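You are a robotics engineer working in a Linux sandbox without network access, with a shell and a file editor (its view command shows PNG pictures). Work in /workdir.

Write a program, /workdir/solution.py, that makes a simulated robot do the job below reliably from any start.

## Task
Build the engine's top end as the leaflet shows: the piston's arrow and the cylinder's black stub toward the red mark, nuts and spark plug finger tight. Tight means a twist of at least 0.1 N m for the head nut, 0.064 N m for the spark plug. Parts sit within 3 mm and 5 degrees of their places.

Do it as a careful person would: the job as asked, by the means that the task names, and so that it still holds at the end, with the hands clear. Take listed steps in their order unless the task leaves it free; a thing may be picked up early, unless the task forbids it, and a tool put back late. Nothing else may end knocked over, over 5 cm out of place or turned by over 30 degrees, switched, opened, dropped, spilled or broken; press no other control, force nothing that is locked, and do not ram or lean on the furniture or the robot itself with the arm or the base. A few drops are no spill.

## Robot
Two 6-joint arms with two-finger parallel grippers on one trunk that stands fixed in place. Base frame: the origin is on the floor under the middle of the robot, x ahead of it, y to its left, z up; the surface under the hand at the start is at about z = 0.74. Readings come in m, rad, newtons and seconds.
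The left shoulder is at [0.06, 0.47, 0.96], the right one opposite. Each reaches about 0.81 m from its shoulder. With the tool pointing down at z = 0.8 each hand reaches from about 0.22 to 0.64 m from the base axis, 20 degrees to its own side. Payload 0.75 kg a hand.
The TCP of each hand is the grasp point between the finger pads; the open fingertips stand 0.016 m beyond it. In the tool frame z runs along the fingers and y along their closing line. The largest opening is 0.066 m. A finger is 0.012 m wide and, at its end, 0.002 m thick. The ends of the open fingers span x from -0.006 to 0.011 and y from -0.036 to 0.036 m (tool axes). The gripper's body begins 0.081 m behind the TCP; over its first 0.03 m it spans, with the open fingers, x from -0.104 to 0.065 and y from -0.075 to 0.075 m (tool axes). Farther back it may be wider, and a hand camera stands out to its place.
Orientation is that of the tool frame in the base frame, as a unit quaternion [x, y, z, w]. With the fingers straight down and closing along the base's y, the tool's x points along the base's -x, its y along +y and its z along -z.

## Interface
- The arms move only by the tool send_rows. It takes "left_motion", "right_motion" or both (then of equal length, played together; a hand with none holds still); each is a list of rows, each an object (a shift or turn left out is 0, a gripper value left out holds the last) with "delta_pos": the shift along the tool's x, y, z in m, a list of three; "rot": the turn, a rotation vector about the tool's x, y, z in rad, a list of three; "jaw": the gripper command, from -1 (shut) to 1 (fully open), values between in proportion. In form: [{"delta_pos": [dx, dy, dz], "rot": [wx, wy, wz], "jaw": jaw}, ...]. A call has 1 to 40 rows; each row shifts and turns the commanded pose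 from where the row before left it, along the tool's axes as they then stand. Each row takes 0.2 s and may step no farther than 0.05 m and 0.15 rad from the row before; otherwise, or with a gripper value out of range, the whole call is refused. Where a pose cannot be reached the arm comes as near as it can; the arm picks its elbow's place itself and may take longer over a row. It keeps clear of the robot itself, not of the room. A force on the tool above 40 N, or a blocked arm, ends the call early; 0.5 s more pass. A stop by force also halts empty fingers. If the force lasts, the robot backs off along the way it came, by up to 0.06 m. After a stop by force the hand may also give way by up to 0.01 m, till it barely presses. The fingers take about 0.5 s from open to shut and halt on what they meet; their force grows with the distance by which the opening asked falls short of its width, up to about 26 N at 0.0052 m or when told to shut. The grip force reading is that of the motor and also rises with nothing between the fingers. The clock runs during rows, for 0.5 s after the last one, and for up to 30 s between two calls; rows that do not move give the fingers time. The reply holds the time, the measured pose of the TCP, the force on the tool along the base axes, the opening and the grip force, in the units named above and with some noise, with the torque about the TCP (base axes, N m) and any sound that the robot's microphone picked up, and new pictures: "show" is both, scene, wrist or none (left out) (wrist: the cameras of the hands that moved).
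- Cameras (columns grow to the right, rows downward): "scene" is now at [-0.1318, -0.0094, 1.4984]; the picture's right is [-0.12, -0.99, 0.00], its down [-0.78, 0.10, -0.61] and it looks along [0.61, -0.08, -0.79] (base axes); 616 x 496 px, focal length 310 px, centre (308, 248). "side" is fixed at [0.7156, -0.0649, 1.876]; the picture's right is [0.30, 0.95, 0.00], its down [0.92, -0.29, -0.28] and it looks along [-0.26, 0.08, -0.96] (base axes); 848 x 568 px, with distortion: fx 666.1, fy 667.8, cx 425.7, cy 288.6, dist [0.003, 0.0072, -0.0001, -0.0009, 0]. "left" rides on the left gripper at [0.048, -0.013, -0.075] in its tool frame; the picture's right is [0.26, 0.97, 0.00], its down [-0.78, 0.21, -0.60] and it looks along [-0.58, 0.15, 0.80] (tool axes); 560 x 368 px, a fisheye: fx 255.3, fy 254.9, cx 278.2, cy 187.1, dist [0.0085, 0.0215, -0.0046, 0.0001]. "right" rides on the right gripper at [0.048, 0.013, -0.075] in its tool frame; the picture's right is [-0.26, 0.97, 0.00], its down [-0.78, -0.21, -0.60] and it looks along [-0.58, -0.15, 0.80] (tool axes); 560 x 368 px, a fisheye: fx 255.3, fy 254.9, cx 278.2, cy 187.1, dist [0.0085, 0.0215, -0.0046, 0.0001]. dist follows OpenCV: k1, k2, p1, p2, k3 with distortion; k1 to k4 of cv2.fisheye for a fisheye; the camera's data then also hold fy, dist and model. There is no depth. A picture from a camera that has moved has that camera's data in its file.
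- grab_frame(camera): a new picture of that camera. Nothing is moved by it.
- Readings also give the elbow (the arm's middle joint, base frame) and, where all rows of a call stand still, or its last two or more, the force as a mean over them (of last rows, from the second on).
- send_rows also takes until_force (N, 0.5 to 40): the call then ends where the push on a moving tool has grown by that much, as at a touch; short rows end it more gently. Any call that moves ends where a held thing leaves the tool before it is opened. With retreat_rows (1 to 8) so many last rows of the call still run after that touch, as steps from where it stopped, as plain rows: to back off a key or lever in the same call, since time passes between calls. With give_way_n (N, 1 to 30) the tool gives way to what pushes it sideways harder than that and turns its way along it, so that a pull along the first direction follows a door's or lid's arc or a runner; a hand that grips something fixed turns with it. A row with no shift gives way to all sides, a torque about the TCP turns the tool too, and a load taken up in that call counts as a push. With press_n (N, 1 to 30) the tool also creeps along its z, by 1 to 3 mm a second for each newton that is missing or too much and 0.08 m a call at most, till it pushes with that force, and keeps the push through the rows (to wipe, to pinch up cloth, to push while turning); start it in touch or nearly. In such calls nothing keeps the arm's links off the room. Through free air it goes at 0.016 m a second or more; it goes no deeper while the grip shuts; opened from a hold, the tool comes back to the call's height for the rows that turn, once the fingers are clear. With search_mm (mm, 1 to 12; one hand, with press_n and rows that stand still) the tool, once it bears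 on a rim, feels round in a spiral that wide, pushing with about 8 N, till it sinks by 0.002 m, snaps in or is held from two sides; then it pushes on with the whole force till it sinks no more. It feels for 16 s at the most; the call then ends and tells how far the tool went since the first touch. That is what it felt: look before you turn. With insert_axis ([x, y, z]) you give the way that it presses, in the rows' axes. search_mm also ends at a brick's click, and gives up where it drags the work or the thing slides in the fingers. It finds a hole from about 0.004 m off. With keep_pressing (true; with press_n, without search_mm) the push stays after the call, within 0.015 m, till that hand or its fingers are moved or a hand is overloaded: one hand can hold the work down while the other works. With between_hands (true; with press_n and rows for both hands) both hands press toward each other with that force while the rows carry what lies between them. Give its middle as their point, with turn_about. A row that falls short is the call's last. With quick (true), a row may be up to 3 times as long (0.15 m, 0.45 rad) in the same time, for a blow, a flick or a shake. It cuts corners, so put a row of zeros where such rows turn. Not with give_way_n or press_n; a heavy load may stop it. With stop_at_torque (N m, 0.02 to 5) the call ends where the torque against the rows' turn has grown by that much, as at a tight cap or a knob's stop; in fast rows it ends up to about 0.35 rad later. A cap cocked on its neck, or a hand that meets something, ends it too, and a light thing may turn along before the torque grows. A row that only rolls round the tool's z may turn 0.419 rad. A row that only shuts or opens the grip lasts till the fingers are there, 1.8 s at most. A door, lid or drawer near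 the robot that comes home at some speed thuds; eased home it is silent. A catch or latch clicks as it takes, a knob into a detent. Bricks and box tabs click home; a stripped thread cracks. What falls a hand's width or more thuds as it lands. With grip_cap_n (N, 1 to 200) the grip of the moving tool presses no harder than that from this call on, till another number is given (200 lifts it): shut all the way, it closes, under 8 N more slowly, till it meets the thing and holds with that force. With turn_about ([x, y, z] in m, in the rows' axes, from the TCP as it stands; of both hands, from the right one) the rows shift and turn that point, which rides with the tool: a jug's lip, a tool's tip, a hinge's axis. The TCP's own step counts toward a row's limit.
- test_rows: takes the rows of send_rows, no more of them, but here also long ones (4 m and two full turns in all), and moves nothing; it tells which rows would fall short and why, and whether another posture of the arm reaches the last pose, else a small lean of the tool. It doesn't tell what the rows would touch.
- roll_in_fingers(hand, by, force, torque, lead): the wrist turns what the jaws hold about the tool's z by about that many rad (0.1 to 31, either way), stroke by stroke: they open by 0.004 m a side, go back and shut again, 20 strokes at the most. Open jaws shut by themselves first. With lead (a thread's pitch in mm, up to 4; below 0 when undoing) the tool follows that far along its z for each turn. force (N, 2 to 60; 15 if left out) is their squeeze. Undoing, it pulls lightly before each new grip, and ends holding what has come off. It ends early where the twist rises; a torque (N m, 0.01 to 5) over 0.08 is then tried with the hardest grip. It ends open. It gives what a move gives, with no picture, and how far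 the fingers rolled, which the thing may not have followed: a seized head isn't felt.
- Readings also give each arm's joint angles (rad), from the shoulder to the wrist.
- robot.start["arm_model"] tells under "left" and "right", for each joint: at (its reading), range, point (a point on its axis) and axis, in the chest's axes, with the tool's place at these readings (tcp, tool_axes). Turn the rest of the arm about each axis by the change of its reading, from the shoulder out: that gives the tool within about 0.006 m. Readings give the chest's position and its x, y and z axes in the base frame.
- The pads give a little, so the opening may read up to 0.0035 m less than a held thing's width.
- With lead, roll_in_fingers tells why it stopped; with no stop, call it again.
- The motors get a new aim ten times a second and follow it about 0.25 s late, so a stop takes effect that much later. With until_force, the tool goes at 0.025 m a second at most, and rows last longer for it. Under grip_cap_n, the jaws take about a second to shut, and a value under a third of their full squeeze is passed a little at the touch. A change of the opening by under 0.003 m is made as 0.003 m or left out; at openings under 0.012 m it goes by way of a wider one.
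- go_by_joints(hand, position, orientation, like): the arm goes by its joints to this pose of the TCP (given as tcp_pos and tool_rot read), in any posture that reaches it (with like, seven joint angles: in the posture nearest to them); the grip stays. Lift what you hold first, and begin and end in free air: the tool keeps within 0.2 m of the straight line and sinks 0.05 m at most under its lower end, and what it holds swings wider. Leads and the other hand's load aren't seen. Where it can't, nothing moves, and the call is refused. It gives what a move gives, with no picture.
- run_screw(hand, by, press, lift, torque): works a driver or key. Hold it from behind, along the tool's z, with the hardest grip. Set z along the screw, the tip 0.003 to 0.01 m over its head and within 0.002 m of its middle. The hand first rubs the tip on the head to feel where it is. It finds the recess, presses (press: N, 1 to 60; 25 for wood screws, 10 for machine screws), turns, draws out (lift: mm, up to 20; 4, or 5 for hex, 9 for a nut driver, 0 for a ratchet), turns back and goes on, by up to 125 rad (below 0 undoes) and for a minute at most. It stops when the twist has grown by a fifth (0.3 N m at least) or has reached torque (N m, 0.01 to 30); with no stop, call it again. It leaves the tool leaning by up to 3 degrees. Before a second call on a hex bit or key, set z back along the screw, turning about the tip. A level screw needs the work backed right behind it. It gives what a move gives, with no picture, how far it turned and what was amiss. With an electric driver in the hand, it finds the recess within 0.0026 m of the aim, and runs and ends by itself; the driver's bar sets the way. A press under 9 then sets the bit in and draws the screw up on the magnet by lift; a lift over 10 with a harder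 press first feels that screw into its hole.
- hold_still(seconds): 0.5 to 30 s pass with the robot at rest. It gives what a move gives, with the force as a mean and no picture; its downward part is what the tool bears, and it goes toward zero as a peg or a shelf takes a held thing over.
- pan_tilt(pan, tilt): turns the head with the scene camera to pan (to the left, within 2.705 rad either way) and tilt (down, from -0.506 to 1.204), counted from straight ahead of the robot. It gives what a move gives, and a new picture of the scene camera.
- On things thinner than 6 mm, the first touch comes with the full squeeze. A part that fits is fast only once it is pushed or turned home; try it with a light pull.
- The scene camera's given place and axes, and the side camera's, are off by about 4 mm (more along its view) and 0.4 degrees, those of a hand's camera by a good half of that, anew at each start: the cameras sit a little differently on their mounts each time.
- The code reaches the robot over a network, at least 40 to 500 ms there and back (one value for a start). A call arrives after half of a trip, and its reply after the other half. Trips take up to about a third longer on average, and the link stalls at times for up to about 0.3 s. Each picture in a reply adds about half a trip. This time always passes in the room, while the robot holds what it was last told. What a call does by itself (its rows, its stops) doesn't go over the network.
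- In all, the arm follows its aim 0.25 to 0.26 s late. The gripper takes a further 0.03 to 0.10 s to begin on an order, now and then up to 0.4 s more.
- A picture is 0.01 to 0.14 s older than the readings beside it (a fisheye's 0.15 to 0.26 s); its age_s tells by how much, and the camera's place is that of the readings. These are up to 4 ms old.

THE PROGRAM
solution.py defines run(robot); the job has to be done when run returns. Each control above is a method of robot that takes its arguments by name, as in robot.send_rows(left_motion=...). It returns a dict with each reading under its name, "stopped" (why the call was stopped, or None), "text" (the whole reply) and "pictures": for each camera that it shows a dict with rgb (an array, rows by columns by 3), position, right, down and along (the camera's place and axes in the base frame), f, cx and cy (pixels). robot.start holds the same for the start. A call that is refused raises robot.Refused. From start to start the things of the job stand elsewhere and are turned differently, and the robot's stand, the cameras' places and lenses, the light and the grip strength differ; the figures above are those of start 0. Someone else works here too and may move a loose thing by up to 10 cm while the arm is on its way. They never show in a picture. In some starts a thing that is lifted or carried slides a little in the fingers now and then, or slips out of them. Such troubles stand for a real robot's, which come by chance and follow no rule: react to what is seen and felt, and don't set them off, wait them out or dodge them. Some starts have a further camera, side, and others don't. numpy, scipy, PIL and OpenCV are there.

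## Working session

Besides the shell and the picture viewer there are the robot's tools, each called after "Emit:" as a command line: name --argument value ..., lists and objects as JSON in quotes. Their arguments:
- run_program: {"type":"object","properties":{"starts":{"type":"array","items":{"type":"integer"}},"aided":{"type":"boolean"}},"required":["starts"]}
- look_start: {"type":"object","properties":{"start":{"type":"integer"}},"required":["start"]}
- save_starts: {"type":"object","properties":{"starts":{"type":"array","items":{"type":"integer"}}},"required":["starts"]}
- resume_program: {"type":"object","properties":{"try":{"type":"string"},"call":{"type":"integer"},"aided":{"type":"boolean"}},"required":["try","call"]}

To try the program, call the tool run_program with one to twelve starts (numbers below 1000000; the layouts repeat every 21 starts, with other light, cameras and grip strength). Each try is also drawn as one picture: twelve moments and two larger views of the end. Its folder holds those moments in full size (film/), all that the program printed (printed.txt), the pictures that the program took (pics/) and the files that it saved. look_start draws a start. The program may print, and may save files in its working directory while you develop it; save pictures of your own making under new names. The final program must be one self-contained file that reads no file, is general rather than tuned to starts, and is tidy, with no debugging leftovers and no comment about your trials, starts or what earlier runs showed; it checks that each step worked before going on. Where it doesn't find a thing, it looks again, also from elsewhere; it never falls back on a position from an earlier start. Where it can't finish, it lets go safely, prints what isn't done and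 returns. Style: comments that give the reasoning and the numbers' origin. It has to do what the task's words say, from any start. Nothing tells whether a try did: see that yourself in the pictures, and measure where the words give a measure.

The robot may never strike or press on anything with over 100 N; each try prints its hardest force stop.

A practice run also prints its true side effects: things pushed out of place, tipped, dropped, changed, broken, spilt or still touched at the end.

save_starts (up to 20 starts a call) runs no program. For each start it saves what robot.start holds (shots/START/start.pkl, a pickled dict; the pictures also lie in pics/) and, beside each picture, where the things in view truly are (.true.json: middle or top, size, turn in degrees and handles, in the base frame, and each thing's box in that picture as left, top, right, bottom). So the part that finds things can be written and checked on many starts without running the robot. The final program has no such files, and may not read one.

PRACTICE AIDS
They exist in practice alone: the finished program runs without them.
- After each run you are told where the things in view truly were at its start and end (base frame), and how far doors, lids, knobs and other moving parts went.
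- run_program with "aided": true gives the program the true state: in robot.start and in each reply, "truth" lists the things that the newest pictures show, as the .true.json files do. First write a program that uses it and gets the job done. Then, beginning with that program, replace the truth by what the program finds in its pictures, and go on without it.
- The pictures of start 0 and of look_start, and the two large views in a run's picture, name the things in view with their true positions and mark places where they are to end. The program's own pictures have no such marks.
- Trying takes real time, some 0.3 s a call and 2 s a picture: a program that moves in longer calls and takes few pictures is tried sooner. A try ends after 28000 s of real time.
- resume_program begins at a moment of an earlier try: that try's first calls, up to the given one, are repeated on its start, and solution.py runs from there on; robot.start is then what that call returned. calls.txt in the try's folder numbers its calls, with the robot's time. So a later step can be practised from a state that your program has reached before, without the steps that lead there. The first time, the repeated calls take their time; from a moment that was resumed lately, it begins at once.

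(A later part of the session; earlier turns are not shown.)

```bash
cd /workdir; cat src/p_job*
```

```text
# ----------------------------------------------------------------------------------------------
# Assembling.  Seats and targets are poses of a part in the engine's frame.
# ----------------------------------------------------------------------------------------------

PISTON_RADIUS, PIN_HALF = 17.7 * MM, 16 * MM
# Where a part catches on a rim, it is tried so far to each side (mm) of where it seems to belong.
SEARCH = [(0, 0), (0, 0), (0, 0.9), (0, -0.9), (0.9, 0), (-0.9, 0)]
SEATED_DOUBT = doubt(np.array([1, 1, 3]), np.array([4, 4, 2]))


class Assembler(Handler):
    def goal_costs(self, arm, part, seats, way_in):
        """For each seat and grip: the cost of bringing a part there along the vector `way_in`, and
        of letting go of it.  Of a part that is held, only that grip counts."""
        held = arm.held is part
        tools = self.engine.T @ seats[:, None] @ (inv(part.local)[None] if held else part.kind.grips)
        tools, back = tools.reshape(-1, 1, 4, 4), -self.engine.T[:3, :3] @ way_in
        widths = np.tile([arm.width] if held else part.kind.widths, len(seats))
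        obstacles = self.obstacles(arm, [part], other_arm=False)
        # The gaps come out too small beside edges, so a grip that is already made gets some grace.
        needed = -2.5 * MM if held else 0.5 * MM
        costs = posture_costs(arm, shifted(tools, np.outer([1, 0.6, 0.3, 0], back)), widths, obstacles,
                              needed=needed, weight=part.kind.weight)
        costs += 0.5 * posture_costs(arm, tools @ APPROACH, widths + RELEASE, obstacles,
                                     needed=needed - 2 * MM)
        return costs.reshape(len(seats), -1)

    def bring(self, arm, part, seats, way_in, sights, then=()):
        """Fetches a part and holds it before the best of its seats, which it returns.  The other
        hand's camera is set to watch the points `sights` of the engine."""
        if arm.held is not part:
            self.fetch(part, arm, self.goal_costs(arm, part, seats, way_in).min(0) + part.kind.costs)
        self.check_hold(arm, self.shoot(arm))
        costs = self.goal_costs(arm, part, seats, way_in)[:, 0]
        note('bring', part.kind.name, costs.min())  #D
        if np.isinf(costs.min()):
            self.put_away(arm)
            raise Trouble("the %s can't reach its place as it is held" % part.kind.name)
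        seat = seats[costs.argmin()]
        goal = joints_for(arm.side, self.holding_at(arm, shifted(seat, -way_in)))
        if self.gaps(arm, goal[None])[0] < 0.015:
            self.park(self.other(arm))
        self.travel(arm, goal)
        tool = self.holding_at(arm, seat)
        way = [shifted(tool, -share * self.engine.T[:3, :3] @ way_in) for share in (0.6, 0)]
        self.watch(arm, sights, way + [tool @ APPROACH[-1]] + [self.holding_at(arm, seat @ T) for T in then])
        views, grasp = self.look_at_work(arm), arm.grasp
        self.check_hold(arm, views)
        self.check_facing(part, views)
        if norm(change_between(grasp, arm.grasp)[3:]) > 15 * DEG:      # the plan no longer holds
            raise Trouble('the %s has swung round in the fingers' % part.kind.name)
        arm.way_out = self.holding_at(arm, shifted(seat, -way_in))
        return seat

    def watch(self, arm, sights, poses):
        """Sets the other hand to look at these points of the engine, out of the way of the poses
        that the working hand is to go through."""
        helper = self.other(arm)
        busy = [body for q in joints_for(arm.side, np.array(poses)) for body in arm.body(q)]
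        self.open_hand(helper)
        cost, q = self.vantage(helper, carry(self.engine.T, sights), 0.15, 25 * DEG, avoid=busy)
        if np.isinf(cost):
            return self.park(helper)        # the working hand's own camera will do
        self.travel(helper, q)

    def look_at_work(self, arm):
        views = self.shoot(arm, self.other(arm))
        for view in views:
            self.track(view, self.engine, 0.38)
        self.track(views[1], arm, 0.55)
        return views

    def sighted(self, view, part):
        """Measures a part on the engine.  A gasket has the outline of what it lies on, so if it is
        in doubt its colour must be there too; the pin's few edges are spoilt by glare."""
        if part.kind in GASKETS and part.trust < SURE:
            self.arrange(view, [part])
            T = inv(view.T) @ part.T
            face = view.pixel(carry(T, GASKET_FACE[view.sees(carry(T, GASKET_FACE + 2.5 * MM * Z), 1 * MM)]))
            tint = Tints(view, self.bounds, self.engine.T).maps[part.kind.colour].astype(np.float32)
            note('  colour', view.pic.get('name'), len(face), len(face) and sample(tint, face).mean())  #D
            if len(face) < 20 or sample(tint, face).mean() < 0.3:
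                return False
        return self.track(view, part, 0.33 if part.kind is PIN else 0.4).good

    def examine(self, arm, part):
        """The pictures in which a part on the engine is seen, from other places if need be."""
        views = [view for view in self.look_at_work(arm) if self.sighted(view, part)]
        rays = []
        for slope in (35, 15, 55):
            if views:
                break
            self.park(self.other(arm))
            self.open_hand(arm)
            view = self.look_from(arm, carry(part.T, part.kind.skin), 0.115 + part.shape.radius, slope, rays)
            if view:
                rays.append(view.camera.T[:3, 2])
                self.track(view, self.engine, 0.38)
                views = [view] * self.sighted(view, part)
        return views

    def check_facing(self, part, views):
        """Up here the stub and the arrow show clearly; if one points the other way, so it is noted."""
        if part.kind in EVIDENCE:  #D
            note('facing check', [self.facing(view, part) for view in views])  #D
        if part.kind in EVIDENCE and sum(self.facing(view, part) for view in views) < -0.4:
            part.local = part.local @ HALF_TURN
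            if part.parent in self.arms:
                part.parent.grasp = part.parent.grasp @ HALF_TURN
            raise Trouble('the %s is the wrong way round' % part.kind.name)

    def confirm(self, arm, part, seat, shift, angle):
        """Makes sure that a part that was let go is within this shift and angle of its seat."""
        views = self.examine(arm, part)
        if not views:
            part.set(part.T, LYING_DOUBT)
            part.trust = 0
            raise Trouble("the %s isn't to be seen on the engine" % part.kind.name)
        self.check_facing(part, views)
        off = apart(part, self.engine.T @ seat, part.kind.turns)
        note('placed', mmdeg(change_between(seat, part.local)), truth_off(self, part))  #D
        if off[0] > shift or off[1] > angle:
            raise Trouble('the %s is %.1f mm and %.0f degrees off its seat'
                          % (part.kind.name, off[0] / MM, off[1] / DEG))

    def fell_into_place(self, arm, part, seat):
        """Whether a part that was lost over the engine has come to rest on its seat."""
        if part.trust or not self.over_engine(part):
            return False
        if part.kind in (*GASKETS, CYLINDER, HEAD):
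            # On the studs' ends, right over its seat, it might pass for seated.
            self.search_engine(part)
            if part.trust and apart(part, self.engine.T @ seat, part.kind.turns)[0] > 0.008:
                return False
        lost = part.T
        seat = inv(self.engine.T) @ nearest(self.engine.T @ seat @ part.kind.turns, lost)
        part.set(seat, SEATED_DOUBT, self.engine)
        part.trust = 1
        part.trust = SURE if self.examine(arm, part) else 0
        if not part.trust:
            part.set(lost, LYING_DOUBT)
        return part.trust > 0

    def holding_at(self, arm, target):
        """The tool's pose that puts the held part at a target."""
        return self.engine.T @ target @ inv(arm.held.local)

    def short_of(self, part, target):
        """The shift that would still take a part to a target."""
        return target[:3, 3] - (inv(self.engine.T) @ part.T)[:3, 3]

    def align(self, arm, target, toward, point=np.zeros(3)):
        """Holds the part at a target in free air, once the pictures agree that it is there."""
        part = arm.held
        for _ in range(4):
            self.settle(arm, self.holding_at(arm, target), self.engine.T[:3, :3] @ toward,
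                        point=carry(part.local, point), tries=4)
            self.check_hold(arm, self.look_at_work(arm))
            miss = carry(target, point) - carry(inv(self.engine.T) @ part.T, point)
            note('align', mmdeg(change_between(self.engine.T @ target, part.T)), truth_off(self, part))  #D
            if norm(miss - 0.6 * toward * (miss @ toward)) < 0.8 * MM:
                return

    def enter(self, arm, entry, toward, depth, point=np.zeros(3)):
        """Takes the held part past the pose `entry`, where it meets its guides, and `depth` in."""
        part, side = arm.held, np.cross(Y if toward[2] else Z, toward)
        for a, b in SEARCH:
            target = shifted(entry, (a * side + b * np.cross(toward, side)) * MM)
            self.align(arm, shifted(target, -0.004 * toward), toward, point)
            self.slide(arm, self.holding_at(arm, shifted(target, depth * toward)))
            short = self.short_of(part, shifted(target, depth * toward)) @ toward
            if short < 0.45 * depth:
                # The readings alone can't tell entering from sliding in the fingers.
                self.check_hold(arm, self.look_at_work(arm))
                short = self.short_of(part, shifted(target, depth * toward)) @ toward
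            note('enter', part.kind.name, (a, b), 'short', short / MM, mmdeg(change_between(self.engine.T @ entry, part.T)), truth_off(self, part))  #D
            if short < 0.45 * depth:
                return
            self.slide(arm, shifted(arm.T, self.engine.T[:3, :3] @ toward * -0.008))
        raise Trouble("the %s doesn't go in" % part.kind.name)

    def advance(self, arm, target, toward):
        """Takes the held part on along its guides; if it sticks it is pressed harder, and then
        tried a little to each side."""
        part, ahead, side = arm.held, self.engine.T[:3, :3] @ toward, np.cross(Y if toward[2] else Z, toward)
        for force, (a, b) in zip((0, 0, 3, 6, 4, 4, 4, 4), SEARCH[:2] + SEARCH):
            aside = (a * side + b * np.cross(toward, side)) * MM
            while True:
                before = self.short_of(part, target) @ toward
                step = min(before, 0.02)
                stage = shifted(target, aside + (step - before) * toward)
                self.slide(arm, self.holding_at(arm, stage), force * ahead)
                short = self.short_of(part, target) @ toward
                note('advance F', force, a, b, mmdeg(change_between(self.engine.T @ target, part.T)))  #D
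                if short < 1.2 * MM or before - short < 0.4 * step:
                    break
            if short < 1.2 * MM or force:
                self.check_hold(arm, self.look_at_work(arm))
                if self.short_of(part, target) @ toward < 2.3 * MM:
                    return
            if force > 3:
                self.slide(arm, shifted(arm.T, -0.004 * ahead))
        raise Trouble('the %s sticks on its way in' % part.kind.name)

    def stack(self, part, seat_mm, entry_mm, drop_mm):
        """Puts a part on from above: it meets its guides at the height `entry_mm`, and is let go
        `drop_mm` over its seat."""
        arm, seat, rise = self.right, pose(seat_mm * MM * Z), (STUD_TOP + 12 - seat_mm - drop_mm) * MM
        if not self.fell_into_place(arm, part, seat):
            sights = np.array([(*stud, z) for stud in STUDS for z in (entry_mm - 10, entry_mm)]) * MM
            low = self.bring(arm, part, shifted(seat, drop_mm * MM * Z) @ part.kind.turns, -rise * Z, sights)
            seat = shifted(low, -drop_mm * MM * Z)
            self.settle(arm, arm.way_out, -Z, 2 * MM, tries=3)
            self.enter(arm, shifted(seat, (entry_mm - seat_mm) * MM * Z), -Z, 0.008)
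            self.advance(arm, low, -Z)
            note('sunk', mmdeg(change_between(self.engine.T @ seat, part.T)), truth_off(self, part))  #D
            self.let_go(arm, seat, SEATED_DOUBT, self.engine)
        # A gasket may hang on the studs; the next part takes it down.
        self.confirm(arm, part, seat, *((0.012, 15 * DEG) if part.kind in GASKETS else (2.8 * MM, 4.5 * DEG)))

    def fit_pin(self, pin, piston):
        """From the robot's side: as far as the fingers can follow it, then on with their tips."""
        arm = self.left
        toward = Y * np.sign(self.engine.T[0, 1])
        home = pose(EYE * MM * Z, rz(np.pi / 2))
        started = shifted(home, -0.0175 * toward)
        if pin.parent is not self.engine and not self.fell_into_place(arm, pin, started):
            sights = np.array([(x, -20 * toward[1], EYE + z) for x in (-5, 5) for z in (-5, 5)]) * MM
            low = self.bring(arm, pin, started @ PIN.turns, 0.032 * toward, sights)
            for view in self.look_at_work(arm):
                self.track(view, piston)
            hole = carry(piston.local, PIN_HOLE * MM * Z - PISTON_RADIUS * toward)
            note('hole', hole / MM, mmdeg(change_between(pose((0, 0, (EYE - PIN_HOLE) * MM)), piston.local)))  #D
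            nose, R = PIN_HALF * toward, low[:3, :3]
            self.enter(arm, pose(hole - nose, R), toward, 0.007, nose @ R)
            self.advance(arm, low, toward)
            note('pin in', mmdeg(change_between(self.engine.T @ low, pin.T)), truth_off(self, pin), truth_off(self, piston))  #D
            self.let_go(arm, low, doubt(1.5, 2), self.engine)
            self.confirm(arm, pin, low, 0.008, 12 * DEG)
        self.push_pin(arm, pin, toward)
        pin.set(home, doubt(1, 1), self.engine)
        # A pin that had missed the rod's eye would have lifted the piston out of this pose.
        piston.loosen(doubt(0.7, 1))
        seen = self.examine(arm, piston)
        note('pushed', truth_off(self, pin), truth_off(self, piston))  #D
        if not seen:
            raise Trouble("the piston isn't to be seen on its rod")

    def push_pin(self, arm, pin, toward):
        """Pushes with a corner of the shut fingers, which follows the pin into the piston's hole."""
        ahead = self.engine.T[:3, :3] @ toward
        end = pin.T[:3, 3] - PIN_HALF * ahead
        last = carry(self.engine.T, EYE * MM * Z - PIN_HALF * toward)
        R = np.array([swing(X, ahead) @ rx(roll * DEG) @ ry(-pitch * DEG) @ rz(flip) @ DOWN
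                      for roll in range(-90, 91, 15) for pitch in (40, 50, 60) for flip in (0, np.pi)])
        corners = np.insert(FINGER[:2], 1, 0, axis=1) * MM
        corner = corners[np.argmax(corners @ (ahead @ R).T, axis=0)]
        tools = pose(-np.einsum('nij,nj->ni', R, corner), R)
        poses = np.stack([shifted(tools, p) for p in (end - 0.025 * ahead, end, last - 0.005 * ahead)], 1)
< truncated lines 261-265 >
...      raise Trouble("the fingers can't get at the pin")
        self.jaw(arm, 0)
        self.travel(arm, joints_for(arm.side, poses[k, 0]))
        arm.way_out = poses[k, 0]
        for back in (0.015, 0.005):
            self.settle(arm, shifted(tools[k], end - back * ahead), ahead, point=corner[k])
            for view in self.look_at_work(arm):
                self.track(view, pin)
            end = pin.T[:3, 3] - PIN_HALF * ahead
        for force in (0, 3, 6, 10):
            self.slide(arm, shifted(tools[k], last), force * ahead)
            short = (last - carry(arm.T, corner[k])) @ ahead
            note('push', force, (last - carry(arm.T, corner[k])) / MM)  #D
            if short < 0.8 * MM:
                break
        self.back_off(arm)
        # The pin is 3.4 mm shorter than the piston is wide, and has to end within it.
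        if short > 1.5 * MM:
            pin.set(shifted(pose(EYE * MM * Z, rz(np.pi / 2)), -short * toward), doubt(2, 1), self.engine)
            raise Trouble("the pin doesn't go home")


# ----------------------------------------------------------------------------------------------
# Threads.  So far from its shoulder the hand can't stand upright, so it leans and swings round
# the thread's axis, stroke by stroke.
# ----------------------------------------------------------------------------------------------

HEADINGS = -np.arange(0, 360, 10) * DEG     # clockwise, as the threads run
PITCH = 1.25 * MM
SWING_ROOM = 0.009      # the fingers stand so much wider than the flats while they swing back
# When the part is tight, its corners force the fingers apart; against their full squeeze that
# takes about 0.3 N m, well over what is asked and no more than fingers can do.
CAM = 0.7 * MM


def arc(first, last, step=7.5 * DEG):
    return np.linspace(first, last, max(round(abs(first - last) / step), 1) + 1)[1:]


class Screwer(Assembler):
    def stroke_costs(self, arm, part, places, grips, widths):
        """For strokes of a sixth and of a third of a turn, each first heading and each grip: the
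        cost of turning a part at these places."""
        tools = np.stack([self.engine.T @ T @ pose(R=rz(HEADINGS))[:, None] @ grips for T in places], 2)
        openings = np.tile(widths + SWING_ROOM, len(HEADINGS))
        costs = posture_costs(arm, tools.reshape(-1, len(places), 4, 4), openings,
                              self.obstacles(arm, [part], other_arm=False), needed=-1 * MM)
        costs = costs.reshape(len(HEADINGS), -1)
        q = joints_for(arm.side, tools[:, :, 0])
        costs[np.abs(np.roll(q, -1, 0) - q).max(2) > 0.6] = np.inf
        return np.array([np.max([np.roll(costs, -k, 0) for k in range(steps + 1)], axis=0) + extra
                         for steps, extra in ((6, 1.5), (12, 0.0))])

    def swing_rows(self, arm, tools, pace):
        return arm.rows_along(joints_for(arm.side, np.array(tools)), pace)

    def start_thread(self, arm, part, top):
        """Sets a part on its thread and gives it a first turn; a light pull shows if it has taken."""
        kind = part.kind
        if arm.held is not part:
            costs = self.stroke_costs(arm, part, [top], kind.grips, kind.widths)
            self.fetch(part, arm, costs.min((0, 1)) + kind.costs)
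        self.check_hold(arm, self.shoot(arm))
        costs = self.stroke_costs(arm, part, [top], inv(part.local)[None], np.array([arm.width]))
        if np.isinf(costs.min()):
            self.put_away(arm)
            raise Trouble("the %s can't be turned as it is held" % kind.name)
        long, k, _ = np.unravel_index(costs.argmin(), costs.shape)
        note('first stroke', costs.min(), long, HEADINGS[k] / DEG)  #D
        entry, turns = top @ pose(R=rz(HEADINGS[k])), pose(R=rz(arc(0, -60 * DEG * (1 + long))))
        sights = top[:3, 3] + np.outer([-0.003, 0.003, 0.012], Z) + 0.012 * Y
        self.bring(arm, part, entry[None], -0.025 * Z, sights, turns[3::4])
        for a, b in SEARCH:
            target = shifted(entry, np.array([a, b, 0]) * MM)
            self.align(arm, shifted(target, 0.004 * Z), -Z)
            low = shifted(target, -0.005 * Z)
            self.slide(arm, self.holding_at(arm, low))
            note('set on', mmdeg(change_between(self.engine.T @ entry, part.T)))  #D
            self.send({arm: self.swing_rows(arm, self.holding_at(arm, low @ turns), 0.6) + [{}]})
            note('turned', mmdeg(change_between(self.engine.T @ entry, part.T)), arm.opening)  #D
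            self.slide(arm, self.holding_at(arm, shifted(entry, 0.005 * Z) @ turns[-1]))
            self.check_hold(arm, self.look_at_work(arm))
            note('pulled', mmdeg(change_between(self.engine.T @ entry, part.T)), truth_off(self, part), arm.opening)  #D
            seen = inv(self.engine.T) @ part.T
            if seen[2, 3] < top[2, 3] + 1 * MM and norm((seen - top)[:2, 3]) < 2.5 * MM:
                return self.let_go(arm, pose(np.r_[top[:2, 3], seen[2, 3]], rz(heading(seen[:3, 0]))),
                                   doubt(np.array([0.4, 0.4, 1]), np.array([0.5, 0.5, 3])), self.engine)
            self.slide(arm, shifted(arm.T, 0.004 * Z))
            way_back = self.holding_at(arm, shifted(entry, 0.009 * Z) @ turns[::-1])
            self.send({arm: self.swing_rows(arm, way_back, 0.6)})
        self.back_off(arm)
        self.put_away(arm)
        raise Trouble("the %s's thread doesn't take" % kind.name)

    def run_down(self, arm, part, seat, height):
        """Turns a part down its thread by its flats, at this height on it, until it is tight."""
        kind, width = part.kind, part.kind.widths[0]
        options = np.array([g[0] for g in grips([(0, 0, height)], [0], PITCHES, 2, 0)])
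        ends = [pose(part.local[:3, 3]), seat]
        costs = self.stroke_costs(arm, part, ends, options, np.full(len(options), width))
        if np.isinf(costs.min()):
            raise Trouble('no room to turn the %s' % kind.name)
        long, k, g = np.unravel_index(costs.argmin(), costs.shape)
        note('strokes', costs.min(), long, HEADINGS[k] / DEG, grip_name(options[g]))  #D
        first, last = HEADINGS[k], HEADINGS[k] - (1 + long) * 60 * DEG

        def tool(angle, down=0.0):
            return self.engine.T @ pose(np.r_[seat[:2, 3], part.local[2, 3] - down], rz(angle)) @ options[g]

        def flats_at():
            return first + 12 * DEG - (first + 12 * DEG - heading(part.local[:3, 0])) % (60 * DEG)

        start, poses = flats_at(), np.array([tool(a) for a in np.linspace(first, last, 5)])
        self.jaw(arm, width + SWING_ROOM)
        if self.gaps(arm, joints_for(arm.side, poses @ APPROACH[-1])).min() < 0.015:
            self.park(self.other(arm))
        self.travel(arm, joints_for(arm.side, tool(start) @ APPROACH[-1]))
        self.watch(arm, part.local[:3, 3] + np.outer([0, 0.006, 0.012], Z) + 0.012 * Y, poses)
        arm.way_out = arm.T
        self.settle(arm, tool(start) @ APPROACH[1], tool(start)[:3, 2], 1 * MM)
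        for view in self.look_at_work(arm):
            self.track(view, part)
        self.settle(arm, tool(start), tool(start)[:3, 2], 1 * MM, tries=3)
        free, cammed = [], 0
        for stroke in range(60):
            # Near the seat the opening is read every 15 degrees, before a corner can get through.
            left = part.local[2, 3] - seat[2, 3]
            rows, at, twists, least, forced = [{'jaw': -1.0}], start, [], np.inf, False
            log = []  #D
            for stop in arc(start, last, 15 * DEG) if left < 1.8 * MM or cammed else [last]:
                rows += self.swing_rows(arm, [tool(a, 0.5 * MM) for a in arc(at, stop)], 1.0)
                ended = self.send({arm: rows}, grip_cap_n=200)
                rows, at, least = [], stop, min(least, arm.opening)
                twists.append(arm.torque @ arm.T[:3, 2] / arm.T[2, 2])
                log.append('%.1f/%.2f' % (arm.opening / MM, twists[-1]))  #D
                astray = norm(change_between(tool(at), arm.T)[:2]) > 4 * MM
                spread = arm.opening > min(least, width - PAD_GIVE + 0.3 * MM) + CAM
                forced = spread or astray or not ended
                if forced:
                    break
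            if least < width - 0.004:
                self.jaw(arm, width + SWING_ROOM)
                part.set(shifted(part.T, -part.local[2, 3] * Z), LYING_DOUBT)
                part.trust, arm.way_out = 0, tool(at) @ APPROACH[-1]
                raise Trouble("the %s isn't on its thread" % kind.name)
            note('stroke', stroke, ' '.join(log), 'end', mmdeg(change_between(tool(at), arm.T)), 'left %.1f' % (left / MM), 'FORCED' * int(forced), truth_off(self, part)[:34])  #D
            twist = max(twists) - np.median(free or [0])
            free += twists * (not forced)
            down = 0 if forced else (start - at) / (2 * np.pi) * PITCH
            part.local = pose(np.r_[seat[:2, 3], max(part.local[2, 3] - down, seat[2, 3] - 0.5 * MM)], rz(at))
            part.loosen(doubt(np.array([0.02, 0.02, 0.2 + forced]), np.array([0.1, 0.1, 2 + 10 * forced])))
            ajar = [{'jaw': jaw_value(width + SWING_ROOM)}]
            if forced:
                self.relax(arm)
                self.send({arm: ajar})
                arm.way_out = tool(at) @ APPROACH[-1]
                self.back_off(arm)
                for view in self.look_at_work(arm):
                    self.track(view, part)
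                left = part.local[2, 3] - seat[2, 3]
                cammed += spread or left < 2 * MM
                note('forced', twist, cammed, mmdeg(change_between(seat, part.local)), truth_off(self, part))  #D
                # Friction blurs the twist by up to 0.07 N m, so where it reads less than 0.1 beyond
                # that, the part has to withstand three grips.  A crossed thread binds 6 mm higher.
                if (left < 2 * MM and twist > (0.17 if spread else 0.35)) or (left < 3.5 * MM and cammed > 2):
                    return
                if cammed > 4:
                    raise Trouble('the %s binds on its thread' % kind.name)
                start = flats_at()
                self.travel(arm, joints_for(arm.side, tool(start) @ APPROACH[-1]))
                arm.way_out = arm.T
                self.settle(arm, tool(start), tool(start)[:3, 2], 1 * MM, tries=3)
                continue
            start, back = first, [tool(a) for a in arc(last, first)]
            rows = ajar + self.swing_rows(arm, back[:-1], 1.0) + self.swing_rows(arm, back[-1:], 0.4)
            self.send({arm: rows + [{}]})
            arm.aim = arm.aim - 0.5 * (arm.meant - arm.true_q)
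            if stroke % 4 == 0:
                for view in self.look_at_work(arm):
                    self.track(view, part)
            if norm(change_between(tool(first), arm.T)[:3]) > 2 * MM:
                self.slide(arm, tool(first))
        raise Trouble('the %s never gets tight' % kind.name)

    def screw(self, part, at, top_mm, seat_mm, height_mm):
        # Fingers that slid off in the pull have left the part where it should be.
        started = pose(np.r_[at, top_mm - 2] * MM, rz(heading((inv(self.engine.T) @ part.T)[:3, 0])))
        if part.parent is not self.engine and not self.fell_into_place(self.right, part, started):
            self.start_thread(self.right, part, pose(np.r_[at, top_mm] * MM))
        self.run_down(self.right, part, pose(np.r_[at, seat_mm] * MM), height_mm)


# ----------------------------------------------------------------------------------------------
# The job, in the leaflet's order.
# ----------------------------------------------------------------------------------------------

ATTEMPTS = 6
HEAD_SEAT = DECK + 2 * SHEET + 54


class Job(Screwer):
    def get_ready(self):
        self.survey()
        for arm in self.arms:
            self.calibrate(arm)
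        self.search(self.parts, 16)

    def fit_nut(self, stud):
        """Goes on with the nut that is in hand or on this stud, or else takes the handiest."""
        def cost(nut):
            here = norm(carry(inv(self.engine.T), nut.middle)[:2] / MM - stud) < 15
            if nut.parent is self.engine:
                return -2 if here else np.inf
            if nut.parent is not None or here:
                return -1
            reach, toppled = norm(nut.middle - SHOULDER['right']), nut.T[2, 2] < 0.8
            return abs(reach - 0.45) + 0.2 * toppled + (not nut.trust)
        nut = min((part for part in self.parts if part.kind is NUT), key=cost)
        self.screw(nut, stud, STUD_TOP, HEAD_SEAT + HEAD_TOP, 13)

    def steps(self):
        """The gaskets and the piston drop their last few mm, for the fingers can't follow them to
        the deck; the others are pressed home.  The nuts are tightened crosswise."""
        part = self.part
        return [
            ('finding the parts', self.get_ready),
            ('the base gasket', lambda: self.stack(part(BASE_GASKET), DECK, STUD_TOP, 8)),
            ('the piston', lambda: self.stack(part(PISTON), EYE - PIN_HOLE, EYE + 8.6, 4.5)),
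            ('the wrist pin', lambda: self.fit_pin(part(PIN), part(PISTON))),
            ('the cylinder', lambda: self.stack(part(CYLINDER), DECK + SHEET, STUD_TOP, -1)),
            ('the head gasket', lambda: self.stack(part(HEAD_GASKET), HEAD_SEAT - SHEET, STUD_TOP, 8)),
            ('the head', lambda: self.stack(part(HEAD), HEAD_SEAT, STUD_TOP, -1)),
            *(('head nut %d' % n, lambda k=k: self.fit_nut(STUDS[k])) for n, k in enumerate((0, 3, 1, 2), 1)),
            ('the spark plug', lambda: self.screw(part(PLUG), (0, 0), HEAD_SEAT + BOSS,
                                                  HEAD_SEAT + BOSS - PLUG_THREAD, 23))]

    def attempt(self, step, attempts=ATTEMPTS):
        """Tries a step until it works; each new try begins clear of the work.  A ValueError is a
        choice with nothing to choose from, or a fit without a solution."""
        for _ in range(attempts):
            try:
                for arm in self.arms:
                    self.back_off(arm)
                step()
                return True
            except (Trouble, ValueError, self.robot.Refused) as trouble:
                print('trouble:', trouble)
                note('TROUBLE', repr(trouble), [(f.name, f.lineno) for f in traceback.extract_tb(trouble.__traceback__)[-5:]] * (not isinstance(trouble, Trouble)))  #D
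        return False

    def clear_off(self, arm):
        if arm.held is not None:
            self.put_away(arm)
        if arm.held is not None:
            self.put_away(arm, anywhere=True)
        self.park(arm)

    def run(self):
        steps = self.steps()
        while steps and self.attempt(steps[0][1]):
            print('done:', steps.pop(0)[0])
        for arm in self.arms:
            self.attempt(lambda: self.clear_off(arm), 3)
        if steps:
            print('not done:', ', '.join(name for name, _ in steps))


def run(robot):
    Job(robot).run()
```

```bash
cd /workdir; cat src/m_handle*; cat dev/build.sh dev/final.sh
```

```text
# ----------------------------------------------------------------------------------------------
# Handling: choosing a grip, taking, putting down and handing over.  A grip is named by its number
# in the part's kind, and each way of doing something has a cost, infinite if it can't be done.
# ----------------------------------------------------------------------------------------------

APPROACH = pose(-np.outer([0, 0.012, 0.028, 0.05], Z))      # a grip, and the hand's way to it
# How well a part's place in the fingers is known, in the tool's axes at the fingertips.  The pads
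# centre and align it; if it slides, it shifts along them and swings about their closing line.
GRIP_DOUBT = doubt(np.array([0.9, 0.4, 0.9]), np.array([1.0, 1.2, 1.0]))
SLIDE_DOUBT = doubt(np.array([4, 0.4, 4]), np.array([2, 12, 2]))
SPIN_DOUBT = doubt(0, np.array([1, 1, 12]))        # the head may turn about the round boss it is held by
RELEASE = 0.005         # the fingers open by so much to let go
PAD_GIVE = 0.8 * MM     # by so much the opening reads less than the width of what is held
GASKET_FACE = np.array([(x, y, SHEET) for x in range(-35, 36, 5) for y in range(-25, 26, 5)
                        if np.hypot(x, y) > 21 and np.hypot(abs(x) - 26, abs(y) - 20.5) > 6]) * MM


def posture_costs(arm, poses, opening, obstacles, load=None, needed=-2 * MM, weight=0.0):
    """The cost of each row of tool poses (many rows, a few poses each); infinite if one of them is
    out of reach or too near to something.  As a last resort a finger may brush by."""
    q = joints_for(arm.side, poses)
    costs = arm.strain(q, weight).max(1)
    costs[np.abs(np.diff(q, axis=1)).max((1, 2), initial=0) > 0.9] = np.inf
    opening = np.broadcast_to(opening, len(poses))
    for k in range(poses.shape[1]):
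        ok = np.flatnonzero(np.isfinite(costs))
        if len(ok):
            gap = clearance(arm.side, q[ok, k], opening[ok], obstacles, load, 0.008)
            nearness = (1 - gap / 0.008) ** 2 + np.maximum(1 - gap / 0.0015, 0) ** 2
            costs[ok] += np.where(gap < needed, np.inf, nearness)
    return costs


def resting(shape, spot, turns):
    """Poses of a shape that lies on the table with its middle over a spot."""
    poses = pose(spot, turns) @ pose(-shape.middle * [1, 1, 0])
    poses[:, :2, 3] += spot[:2] - carry(poses, shape.middle[None])[:, 0, :2]
    return shifted(poses, np.outer(TABLE - carry(poses, shape.corners)[..., 2].min(1), Z))


class Plan:
    """To take a part with an arm and a grip, and to put it down at `place`, if there is one."""

    def __init__(self, cost=np.inf, arm=None, grip=None, place=None):
        self.cost, self.arm, self.grip, self.place = cost, arm, grip, place

    def __lt__(self, other):
        return self.cost < other.cost


class Handler(Finder):
    def pick_costs(self, arm, part, T, grips=slice(None), obstacles=None):
        """Of taking a part that lies at T with each of these grips."""
        if obstacles is None:
            obstacles = self.obstacles(arm, [part], other_arm=False)
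        kind = part.kind
        tool = T @ kind.grips[grips]
        poses = np.concatenate([tool[:, None] @ APPROACH, shifted(tool, 0.025 * Z)[:, None]], 1)
        costs = posture_costs(arm, poses, kind.openings[grips], obstacles + [(kind.walls, T)],
                              weight=kind.weight)
        ok = np.isfinite(costs)
        costs[ok] += 0.5 * posture_costs(arm, poses[ok, :1], kind.widths[grips][ok], obstacles)
        return costs + kind.costs[grips]

    def reach_for(self, arm, part, k):
        """Brings the open fingers round a part, looking at it anew on the way in, and shuts them."""
        kind, grip = part.kind, part.kind.grips[k]
        self.jaw(arm, kind.openings[k])
        self.travel(arm, joints_for(arm.side, part.T @ grip @ APPROACH[-1]))
        toward, arm.way_out = (part.T @ grip)[:3, 2], part.T @ grip @ APPROACH[-1]
        for back, within in ((0.04, 4 * MM), (0.016, 1 * MM)):
            self.settle(arm, part.T @ grip @ pose(-back * Z), toward, within, tries=3)
            if not self.track(*self.shoot(arm), part, 0.36).good and part.parent is None:
                part.trust = 1
                raise Trouble("the %s isn't where it was" % kind.name)
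        if norm(change_between(part.T @ grip @ pose(-back * Z), arm.T)[:2]) > 2 * MM:
            self.settle(arm, part.T @ grip @ pose(-back * Z), toward, 1 * MM, tries=3)
        if kind.costs[k] < PINCH:
            self.settle(arm, part.T @ grip, toward, 0.9 * MM, tries=3)
        else:
            self.settle(arm, part.T @ grip @ pose(-0.006 * Z), toward, 0.9 * MM, tries=3)
            self.slide(arm, part.T @ grip @ pose(0.001 * Z), 3 * toward)
        off = mmdeg(change_between(part.T @ grip, arm.T))  #D
        self.jaw(arm, 0, kind.squeeze)
        self.send({arm: [{}] * 2})
        note('grip', kind.name, arm.side, grip_name(grip), 'width', arm.opening, 'off', off, mmdeg(change_between(part.T @ grip, arm.T)), truth_off(self, part))  #D
        if not -0.0045 < arm.opening - kind.widths[k] < 0.003:
            self.jaw(arm, kind.openings[k])
            raise Trouble('the fingers missed the %s' % kind.name)
        pad = pose(TIP)
        off = change_between(grip @ pad, inv(part.T) @ arm.T @ pad) * [1, 0, 1, 0, 1, 0]
        arm.held, arm.grasp, arm.width = part, pad @ inv(nudged(grip @ pad, off)), kind.widths[k]
        part.set(arm.grasp, doubt_at(GRIP_DOUBT, pose(-TIP) @ arm.grasp), arm)

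    def take(self, arm, part, k):
        """Lifts a part straight up, and off the studs if it is on them; a stretched arm lifts a
        heavy one by its shoulder alone."""
        self.park(self.other(arm))
        over_studs = TABLE + (STUD_TOP + 8) * MM - carry(part.T, part.shape.corners)[:, 2].min()
        rise = max(0.02, over_studs * self.over_engine(part))
        self.reach_for(arm, part, k)
        if arm.q[2] < STRETCHED and arm.weight > 1 and rise == 0.02:
            arm.way_out = None
            return self.send({arm: arm.rows_along([arm.meant - np.eye(6)[1] * 0.07], 2 * GENTLE)})
        lifted = shifted(arm.T, rise * Z)
        arm.way_out = shifted(lifted, 0.012 * Z) @ pose(-0.025 * Z)
        self.slide(arm, lifted, pace=2 * GENTLE)
        self.back_off(arm)

    def back_off(self, arm):
        goal, arm.way_out = arm.way_out, None
        if goal is not None:
            self.slide(arm, goal, pace=2.5 * GENTLE)

    def let_go(self, arm, T, cov, parent=None):
        """Opens the fingers on a part that now has the pose T, and backs away from it."""
        part, arm.held = arm.held, None
        self.relax(arm)
        self.jaw(arm, arm.width + RELEASE, part.kind.squeeze)
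        part.set(T, cov, parent)
        arm.way_out = arm.T @ APPROACH[-1]
        self.back_off(arm)

    def check_hold(self, arm, views):
        """Finds the held part in the fingers anew: as it was gripped, unless it has clearly slid."""
        part, narrowest = arm.held, arm.held.kind.widths.min()
        shrunk = narrowest < arm.width and arm.opening + PAD_GIVE < (arm.width + narrowest) / 2
        if part.kind is NUT and shrunk:
            # Held over its corners, the hexagon has rolled onto its flats.
            arm.grasp, arm.width = arm.grasp @ pose(R=rz(30 * DEG)), narrowest

        def suppose(cov, order):
            part.set(arm.grasp, cov, arm)
            for view in order:
                self.track(view, part, 0.33)

        def support(guess):
            """How well one and the same pose fits all pictures; glare may mislead in one."""
            with self.belief.supposing():
                suppose(*guess)
                fits = [self.measure(view, part) for view in views]
                shift = norm(carry(part.local @ inv(arm.grasp), TIP) - TIP)
            score = np.average([fit.score * (fit.surprise < SURPRISE) for fit in fits],
                               weights=[min(fit.count, 60) + 1 for fit in fits])
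            return score * (shift < min(0.6 * arm.width, 0.01))        # any farther, and it would be out

        firm, *loose = (doubt_at(cov, pose(-TIP) @ arm.grasp) for cov in (GRIP_DOUBT, SLIDE_DOUBT))
        if part.kind is HEAD and arm.width == narrowest:
            loose.append(firm + SPIN_DOUBT)
        orders = (views, views[::-1])[:len(views)]
        guesses = [(firm, views)] + [(cov, order) for cov in loose for order in orders]
        DEV['quiet'] = True  #D
        scores = np.array([support(guess) for guess in guesses])
        DEV['quiet'] = False  #D
        slid = scores.max() > max(scores[0] + 0.12, 0.45)
        suppose(*guesses[scores.argmax() * slid])
        note('  hold', scores, 'SLID' * int(slid), mmdeg(change_between(arm.grasp, part.local)))  #D
        if slid:
            arm.grasp = part.local

    def hand_over(self, part, goal_costs):
        """From the left hand to the right, in the air before the engine; each holds one end."""
        left, right, kind = self.left, self.right, part.kind
        self.check_hold(left, self.shoot(left))
        places = np.array([pose((x, y, z), rz(a * DEG)) for x in (0.3, 0.36) for y in (-0.04, 0.04)
                           for z in (0.91, 0.98) for a in (-115, -90, -65, 65, 90, 115)])
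        tools = places @ inv(part.local)
        room = self.obstacles(left, other_arm=False)
        costs = posture_costs(left, tools[:, None], left.opening, room, carry(part.local, kind.skin), 0.007)
        costs += 60 * (FAR - clearance('left', joints_for('left', tools), left.opening, room))
        wanted, plan = cheapest(goal_costs, 200), Plan()
        for k in cheapest(costs, 8):
            obstacles = room + left.body(joints_for('left', tools[k]))
            total = costs[k] + goal_costs[wanted] + self.pick_costs(right, part, places[k], wanted, obstacles)
            plan = min(plan, Plan(total.min(), right, wanted[total.argmin()], tools[k]))
        note('hand over', plan.cost)  #D
        if np.isinf(plan.cost):
            self.put_away(left)
            raise Trouble('no way to hand over the %s' % kind.name)
        self.park(right)
        self.travel(left, joints_for('left', plan.place))
        self.check_hold(left, self.shoot(left))
        self.reach_for(right, part, plan.grip)
        left.held, left.way_out, right.way_out = None, left.T @ pose(-0.06 * Z), None
        self.jaw(left, FULL_OPENING)
        self.back_off(left)

    def free_spots(self, part, arms, shunned=None):
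        """Places on the bare table to put a part down on, the best first."""
        radius = np.hypot(*(part.shape.corners - part.shape.middle)[:, :2].T).max()
        radius = part.shape.radius if part.kind is PLUG else radius
        spots = np.array([(x, y, TABLE) for x in np.arange(self.bounds[0, 0] + max(radius, 0.04), 0.62, 0.02)
                          for y in np.arange(-0.5, self.bounds[1, 1] - radius, 0.02)])
        gaps = np.min([shape.distance(carry(inv(T), spots + 0.004 * Z), 0.12)
                       for shape, T in self.obstacles(self.right, [part], other_arm=False)], axis=0) - radius
        if shunned is not None:
            gaps = np.minimum(gaps, np.linalg.norm(spots - shunned.middle, axis=1) - 0.13)
        reach = [np.linalg.norm(spots[:, :2] - SHOULDER[a.side][:2], axis=1) for a in arms]
        costs = sum((np.abs(r - 0.42) / 0.15) ** 2 for r in reach) - np.minimum(gaps, 0.05) / 0.025
        chosen = []
        for k in np.argsort(costs):
            if gaps[k] > 0.003 and len(chosen) < 8 and all(norm(spots[k] - s) > 0.035 for s in chosen):
                chosen.append(spots[k])
        return chosen

    def ledges(self, gasket):
        """Free places where the fingers can get past a gasket's edges: on a pair of blocks, or
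        jutting out over the edge of a board."""
        places = [pose(np.r_[GASKET_REST, BOARD + 12] * MM)]
        places += [pose(R=rz(a * DEG)) @ pose(np.array([half - 8, y, BOARD]) * MM)
                   for a, half in ((0, 115), (90, 105), (180, 115), (270, 105)) for y in range(-70, 71, 35)]
        places = np.array([board.T @ T for board in self.boards if board.trust for T in places])
        face = carry(places, GASKET_FACE * [1.2, 1.2, 1]).reshape(-1, 3)
        # It lies on the board itself, so there a quarter of the gap will do.
        gaps = np.min([t.shape.distance(carry(inv(t.T), face), 0.004) * (4 if t in self.boards else 1)
                       for t in self.things if t is not gasket], axis=0)
        return np.vstack(places[gaps.reshape(len(places), -1).min(1) > 0.003, None] @ gasket.kind.turns)

    def places(self, part, arms, shunned):
        """Groups of poses that a loose part may be moved to, the best first."""
        if part.kind in GASKETS:
            return [self.ledges(part)]
        # The plug can't stand.  What lies on its side may have to be turned round first, and what
        # stands on its head is righted by way of its side.
        up = part.T[:3, 2]
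        lies = [] if part.kind is PLUG else [np.eye(3)]
        if up[2] < -0.7:
            lies = rx(np.pi / 2) @ spun(45, 180 if part.kind is PISTON else 45)
        elif up[2] < 0.7:
            lies += [swing(up, unit(up * [1, 1, 0])) @ part.T[:3, :3]]
        turns = np.vstack([spun(15) @ R for R in lies])
        return [resting(part.shape, spot, turns) for spot in self.free_spots(part, arms, shunned)]

    def relay(self, arm, part, costs, taker, goal_costs, shunned=None):
        """The best plan to move a part so that the hand `taker` can then take it as the goal asks."""
        plan, few, wanted = Plan(), cheapest(costs, 100), cheapest(goal_costs, 100)
        for rank, group in enumerate(self.places(part, (arm, taker), shunned) if len(few) else ()):
            if plan.cost < 2.5 + 0.6 * rank:
                break
            for T in group:
                after = (self.pick_costs(taker, part, T, wanted) + goal_costs[wanted]).min() + 0.2 * rank
                if after + costs.min() < plan.cost:
                    total = after + costs[few] + self.pick_costs(arm, part, T, few)
                    plan = min(plan, Plan(total.min(), arm, few[total.argmin()], T))
        return plan

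    def put(self, arm, T):
        """Sets the held part down."""
        part = arm.held
        self.travel(arm, joints_for(arm.side, shifted(T, 0.035 * Z) @ inv(part.local)))
        self.check_hold(arm, self.shoot(arm))
        self.settle(arm, shifted(T, 0.016 * Z) @ inv(part.local), -Z, 2 * MM, tries=3)
        self.slide(arm, shifted(T, -0.003 * Z) @ inv(part.local))
        note('put at', mmdeg(change_between(T, part.T)))  #D
        self.let_go(arm, T, doubt(np.array([3, 3, 1]), np.array([1, 1, 4])))

    def put_away(self, arm, anywhere=False):
        """Puts the held part down where it can be taken again; it stays in the hand if there is
        no such place."""
        part = arm.held
        if part.kind in GASKETS and not anywhere:
            places = self.ledges(part)
        else:
            turns = np.vstack(part.kind.rests[:, None, :3, :3] @ part.kind.turns[:6, :3, :3])
            turns = np.vstack([turns, spun(6)]) if part.kind is not PLUG else turns
            spots = self.free_spots(part, [arm])[:4]
            places = np.vstack([resting(part.shape, spot, turns) for spot in spots])
        tools = (places @ inv(part.local))[:, None]
        poses = np.concatenate([tools @ APPROACH, shifted(tools, 0.035 * Z)], 1)
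        costs = posture_costs(arm, poses, arm.width + RELEASE, self.obstacles(arm, other_arm=False))
        costs += 3 * (1 - places[:, 2, 2])      # upright, if it can be
        if np.isfinite(costs.min()):
            self.park(self.other(arm))
            self.put(arm, places[costs.argmin()])

    def plan(self, part, taker, goal_costs, enough):
        """How to get a part toward the hand `taker`: at once, or by way of the table or the other hand."""
        kind, helper = part.kind, self.other(taker)
        costs = {arm: self.pick_costs(arm, part, part.T) for arm in self.arms}
        direct = costs[taker] + goal_costs
        plan = Plan(direct.min(), taker, direct.argmin())
        if kind in GASKETS:
            if plan.cost > 12:
                # To be handed over, it is held by one end, with the hand leaning 43 degrees out.
                at, lean = kind.grips[:, 0, :] @ np.r_[TIP, 1], -kind.grips[:, 0, 2]
                ends = costs[helper] + np.where((at * lean > 0) & (np.abs(at) > 0.6 * np.abs(at).max()),
                                                8 * (np.abs(lean) - 0.68) ** 2, 100)
                plan = min(plan, Plan(ends.min(), helper, ends.argmin()))
            if plan.cost > PINCH:
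                # It is moved to a ledge first, if need be to one that only the helper reaches.
                moved = min(self.relay(taker, part, costs[taker], taker, goal_costs),
                            self.relay(helper, part, costs[helper], taker, goal_costs),
                            self.relay(helper, part, costs[helper] + 8, helper, kind.costs))
                plan = moved if moved.cost < plan.cost + PINCH else plan
        elif plan.cost > enough:
            moved = min(self.relay(arm, part, costs[arm], taker, goal_costs) for arm in self.arms)
            for arm in self.arms:
                # What can only be taken badly may have to be brought near first, for a better grip.
                if 3 < costs[arm].min() < min(plan, moved).cost - goal_costs.min() - 6:
                    nearer = self.relay(arm, part, costs[arm] + goal_costs.min() + 4, arm, kind.costs)
                    moved = min(moved, nearer)
            plan = moved if moved.cost + 1 < plan.cost else plan
        note('plan', kind.name, 'direct', direct.min(), goal_costs.min(), [round(float(c.min()), 1) for c in costs.values()], '->', plan.cost, plan.arm and plan.arm.side, plan.place is not None and (plan.place[:3, 3], round(heading(plan.place[:3, 0]) / DEG)), truth_off(self, part))  #D
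        return plan

    def make_room(self, part, taker, goal_costs):
        """Moves a loose neighbour that is in the way of every grip; tells whether there was one."""
        for other in sorted(self.loose, key=lambda other: norm(other.middle - part.middle)):
            if other is not part and other.kind not in GASKETS and norm(other.middle - part.middle) < 0.16:
                other.trust = 0
                helps = np.isfinite(self.plan(part, taker, goal_costs, 10).cost)
                other.trust = 1
                if helps:
                    self.locate(other)
                    plan = min(self.relay(arm, other, self.pick_costs(arm, other, other.T), self.right,
                                          other.kind.costs, shunned=part) for arm in self.arms)
                    if np.isfinite(plan.cost):
                        self.take(plan.arm, other, plan.grip)
                        self.put(plan.arm, plan.place)
                        return True
        return False

    def fetch(self, part, taker, goal_costs):
        """Gets a part into the hand `taker` with a grip that suits the goal."""
        if np.isinf(goal_costs).all():
            raise Trouble('no grip brings the %s to its place' % part.kind.name)
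        for arm in self.arms:
            if arm.held is part and part.kind in GASKETS and arm is self.left:
                return self.hand_over(part, goal_costs)
            if arm.held is not None:
                self.put_away(arm)
            if arm.held is not None:
                raise Trouble('no place to put the %s down' % arm.held.kind.name)
        enough = goal_costs.min() + 3
        for _ in range(5):
            if part.parent is None:
                self.locate(part)
            plan = self.plan(part, taker, goal_costs, enough)
            if np.isinf(plan.cost):
                if self.make_room(part, taker, goal_costs):
                    continue
                raise Trouble('no grip on the %s' % part.kind.name)
            self.take(plan.arm, part, plan.grip)
            if plan.place is None:
                return plan.arm is taker or self.hand_over(part, goal_costs)
            self.put(plan.arm, plan.place)
            enough = plan.cost + 3
        raise Trouble('the %s never lies right' % part.kind.name)
#!/bin/bash
# usage: build.sh "step step ..." [run snapname]
cd /workdir; cat src/[a-y]_*.py dev/harness.py ${MAIN:-dev/main.py} > solution.py
echo "TODO='$1'.split()" >> solution.py
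if [ -n "$2" ]; then f=$(ls runs/$2/snap_$3_*.b64); n=${f##*_}; n=${n%.b64}; echo "RESUME=('$(cat $f)',$n)" >> solution.py; echo resume $2 call $n; fi
python -m py_compile solution.py && wc -l solution.py
#!/bin/bash
cd /workdir; cat src/[a-y]_*.py | grep -v '#D$' > solution.py; python -m py_compile solution.py && wc -l solution.py
```

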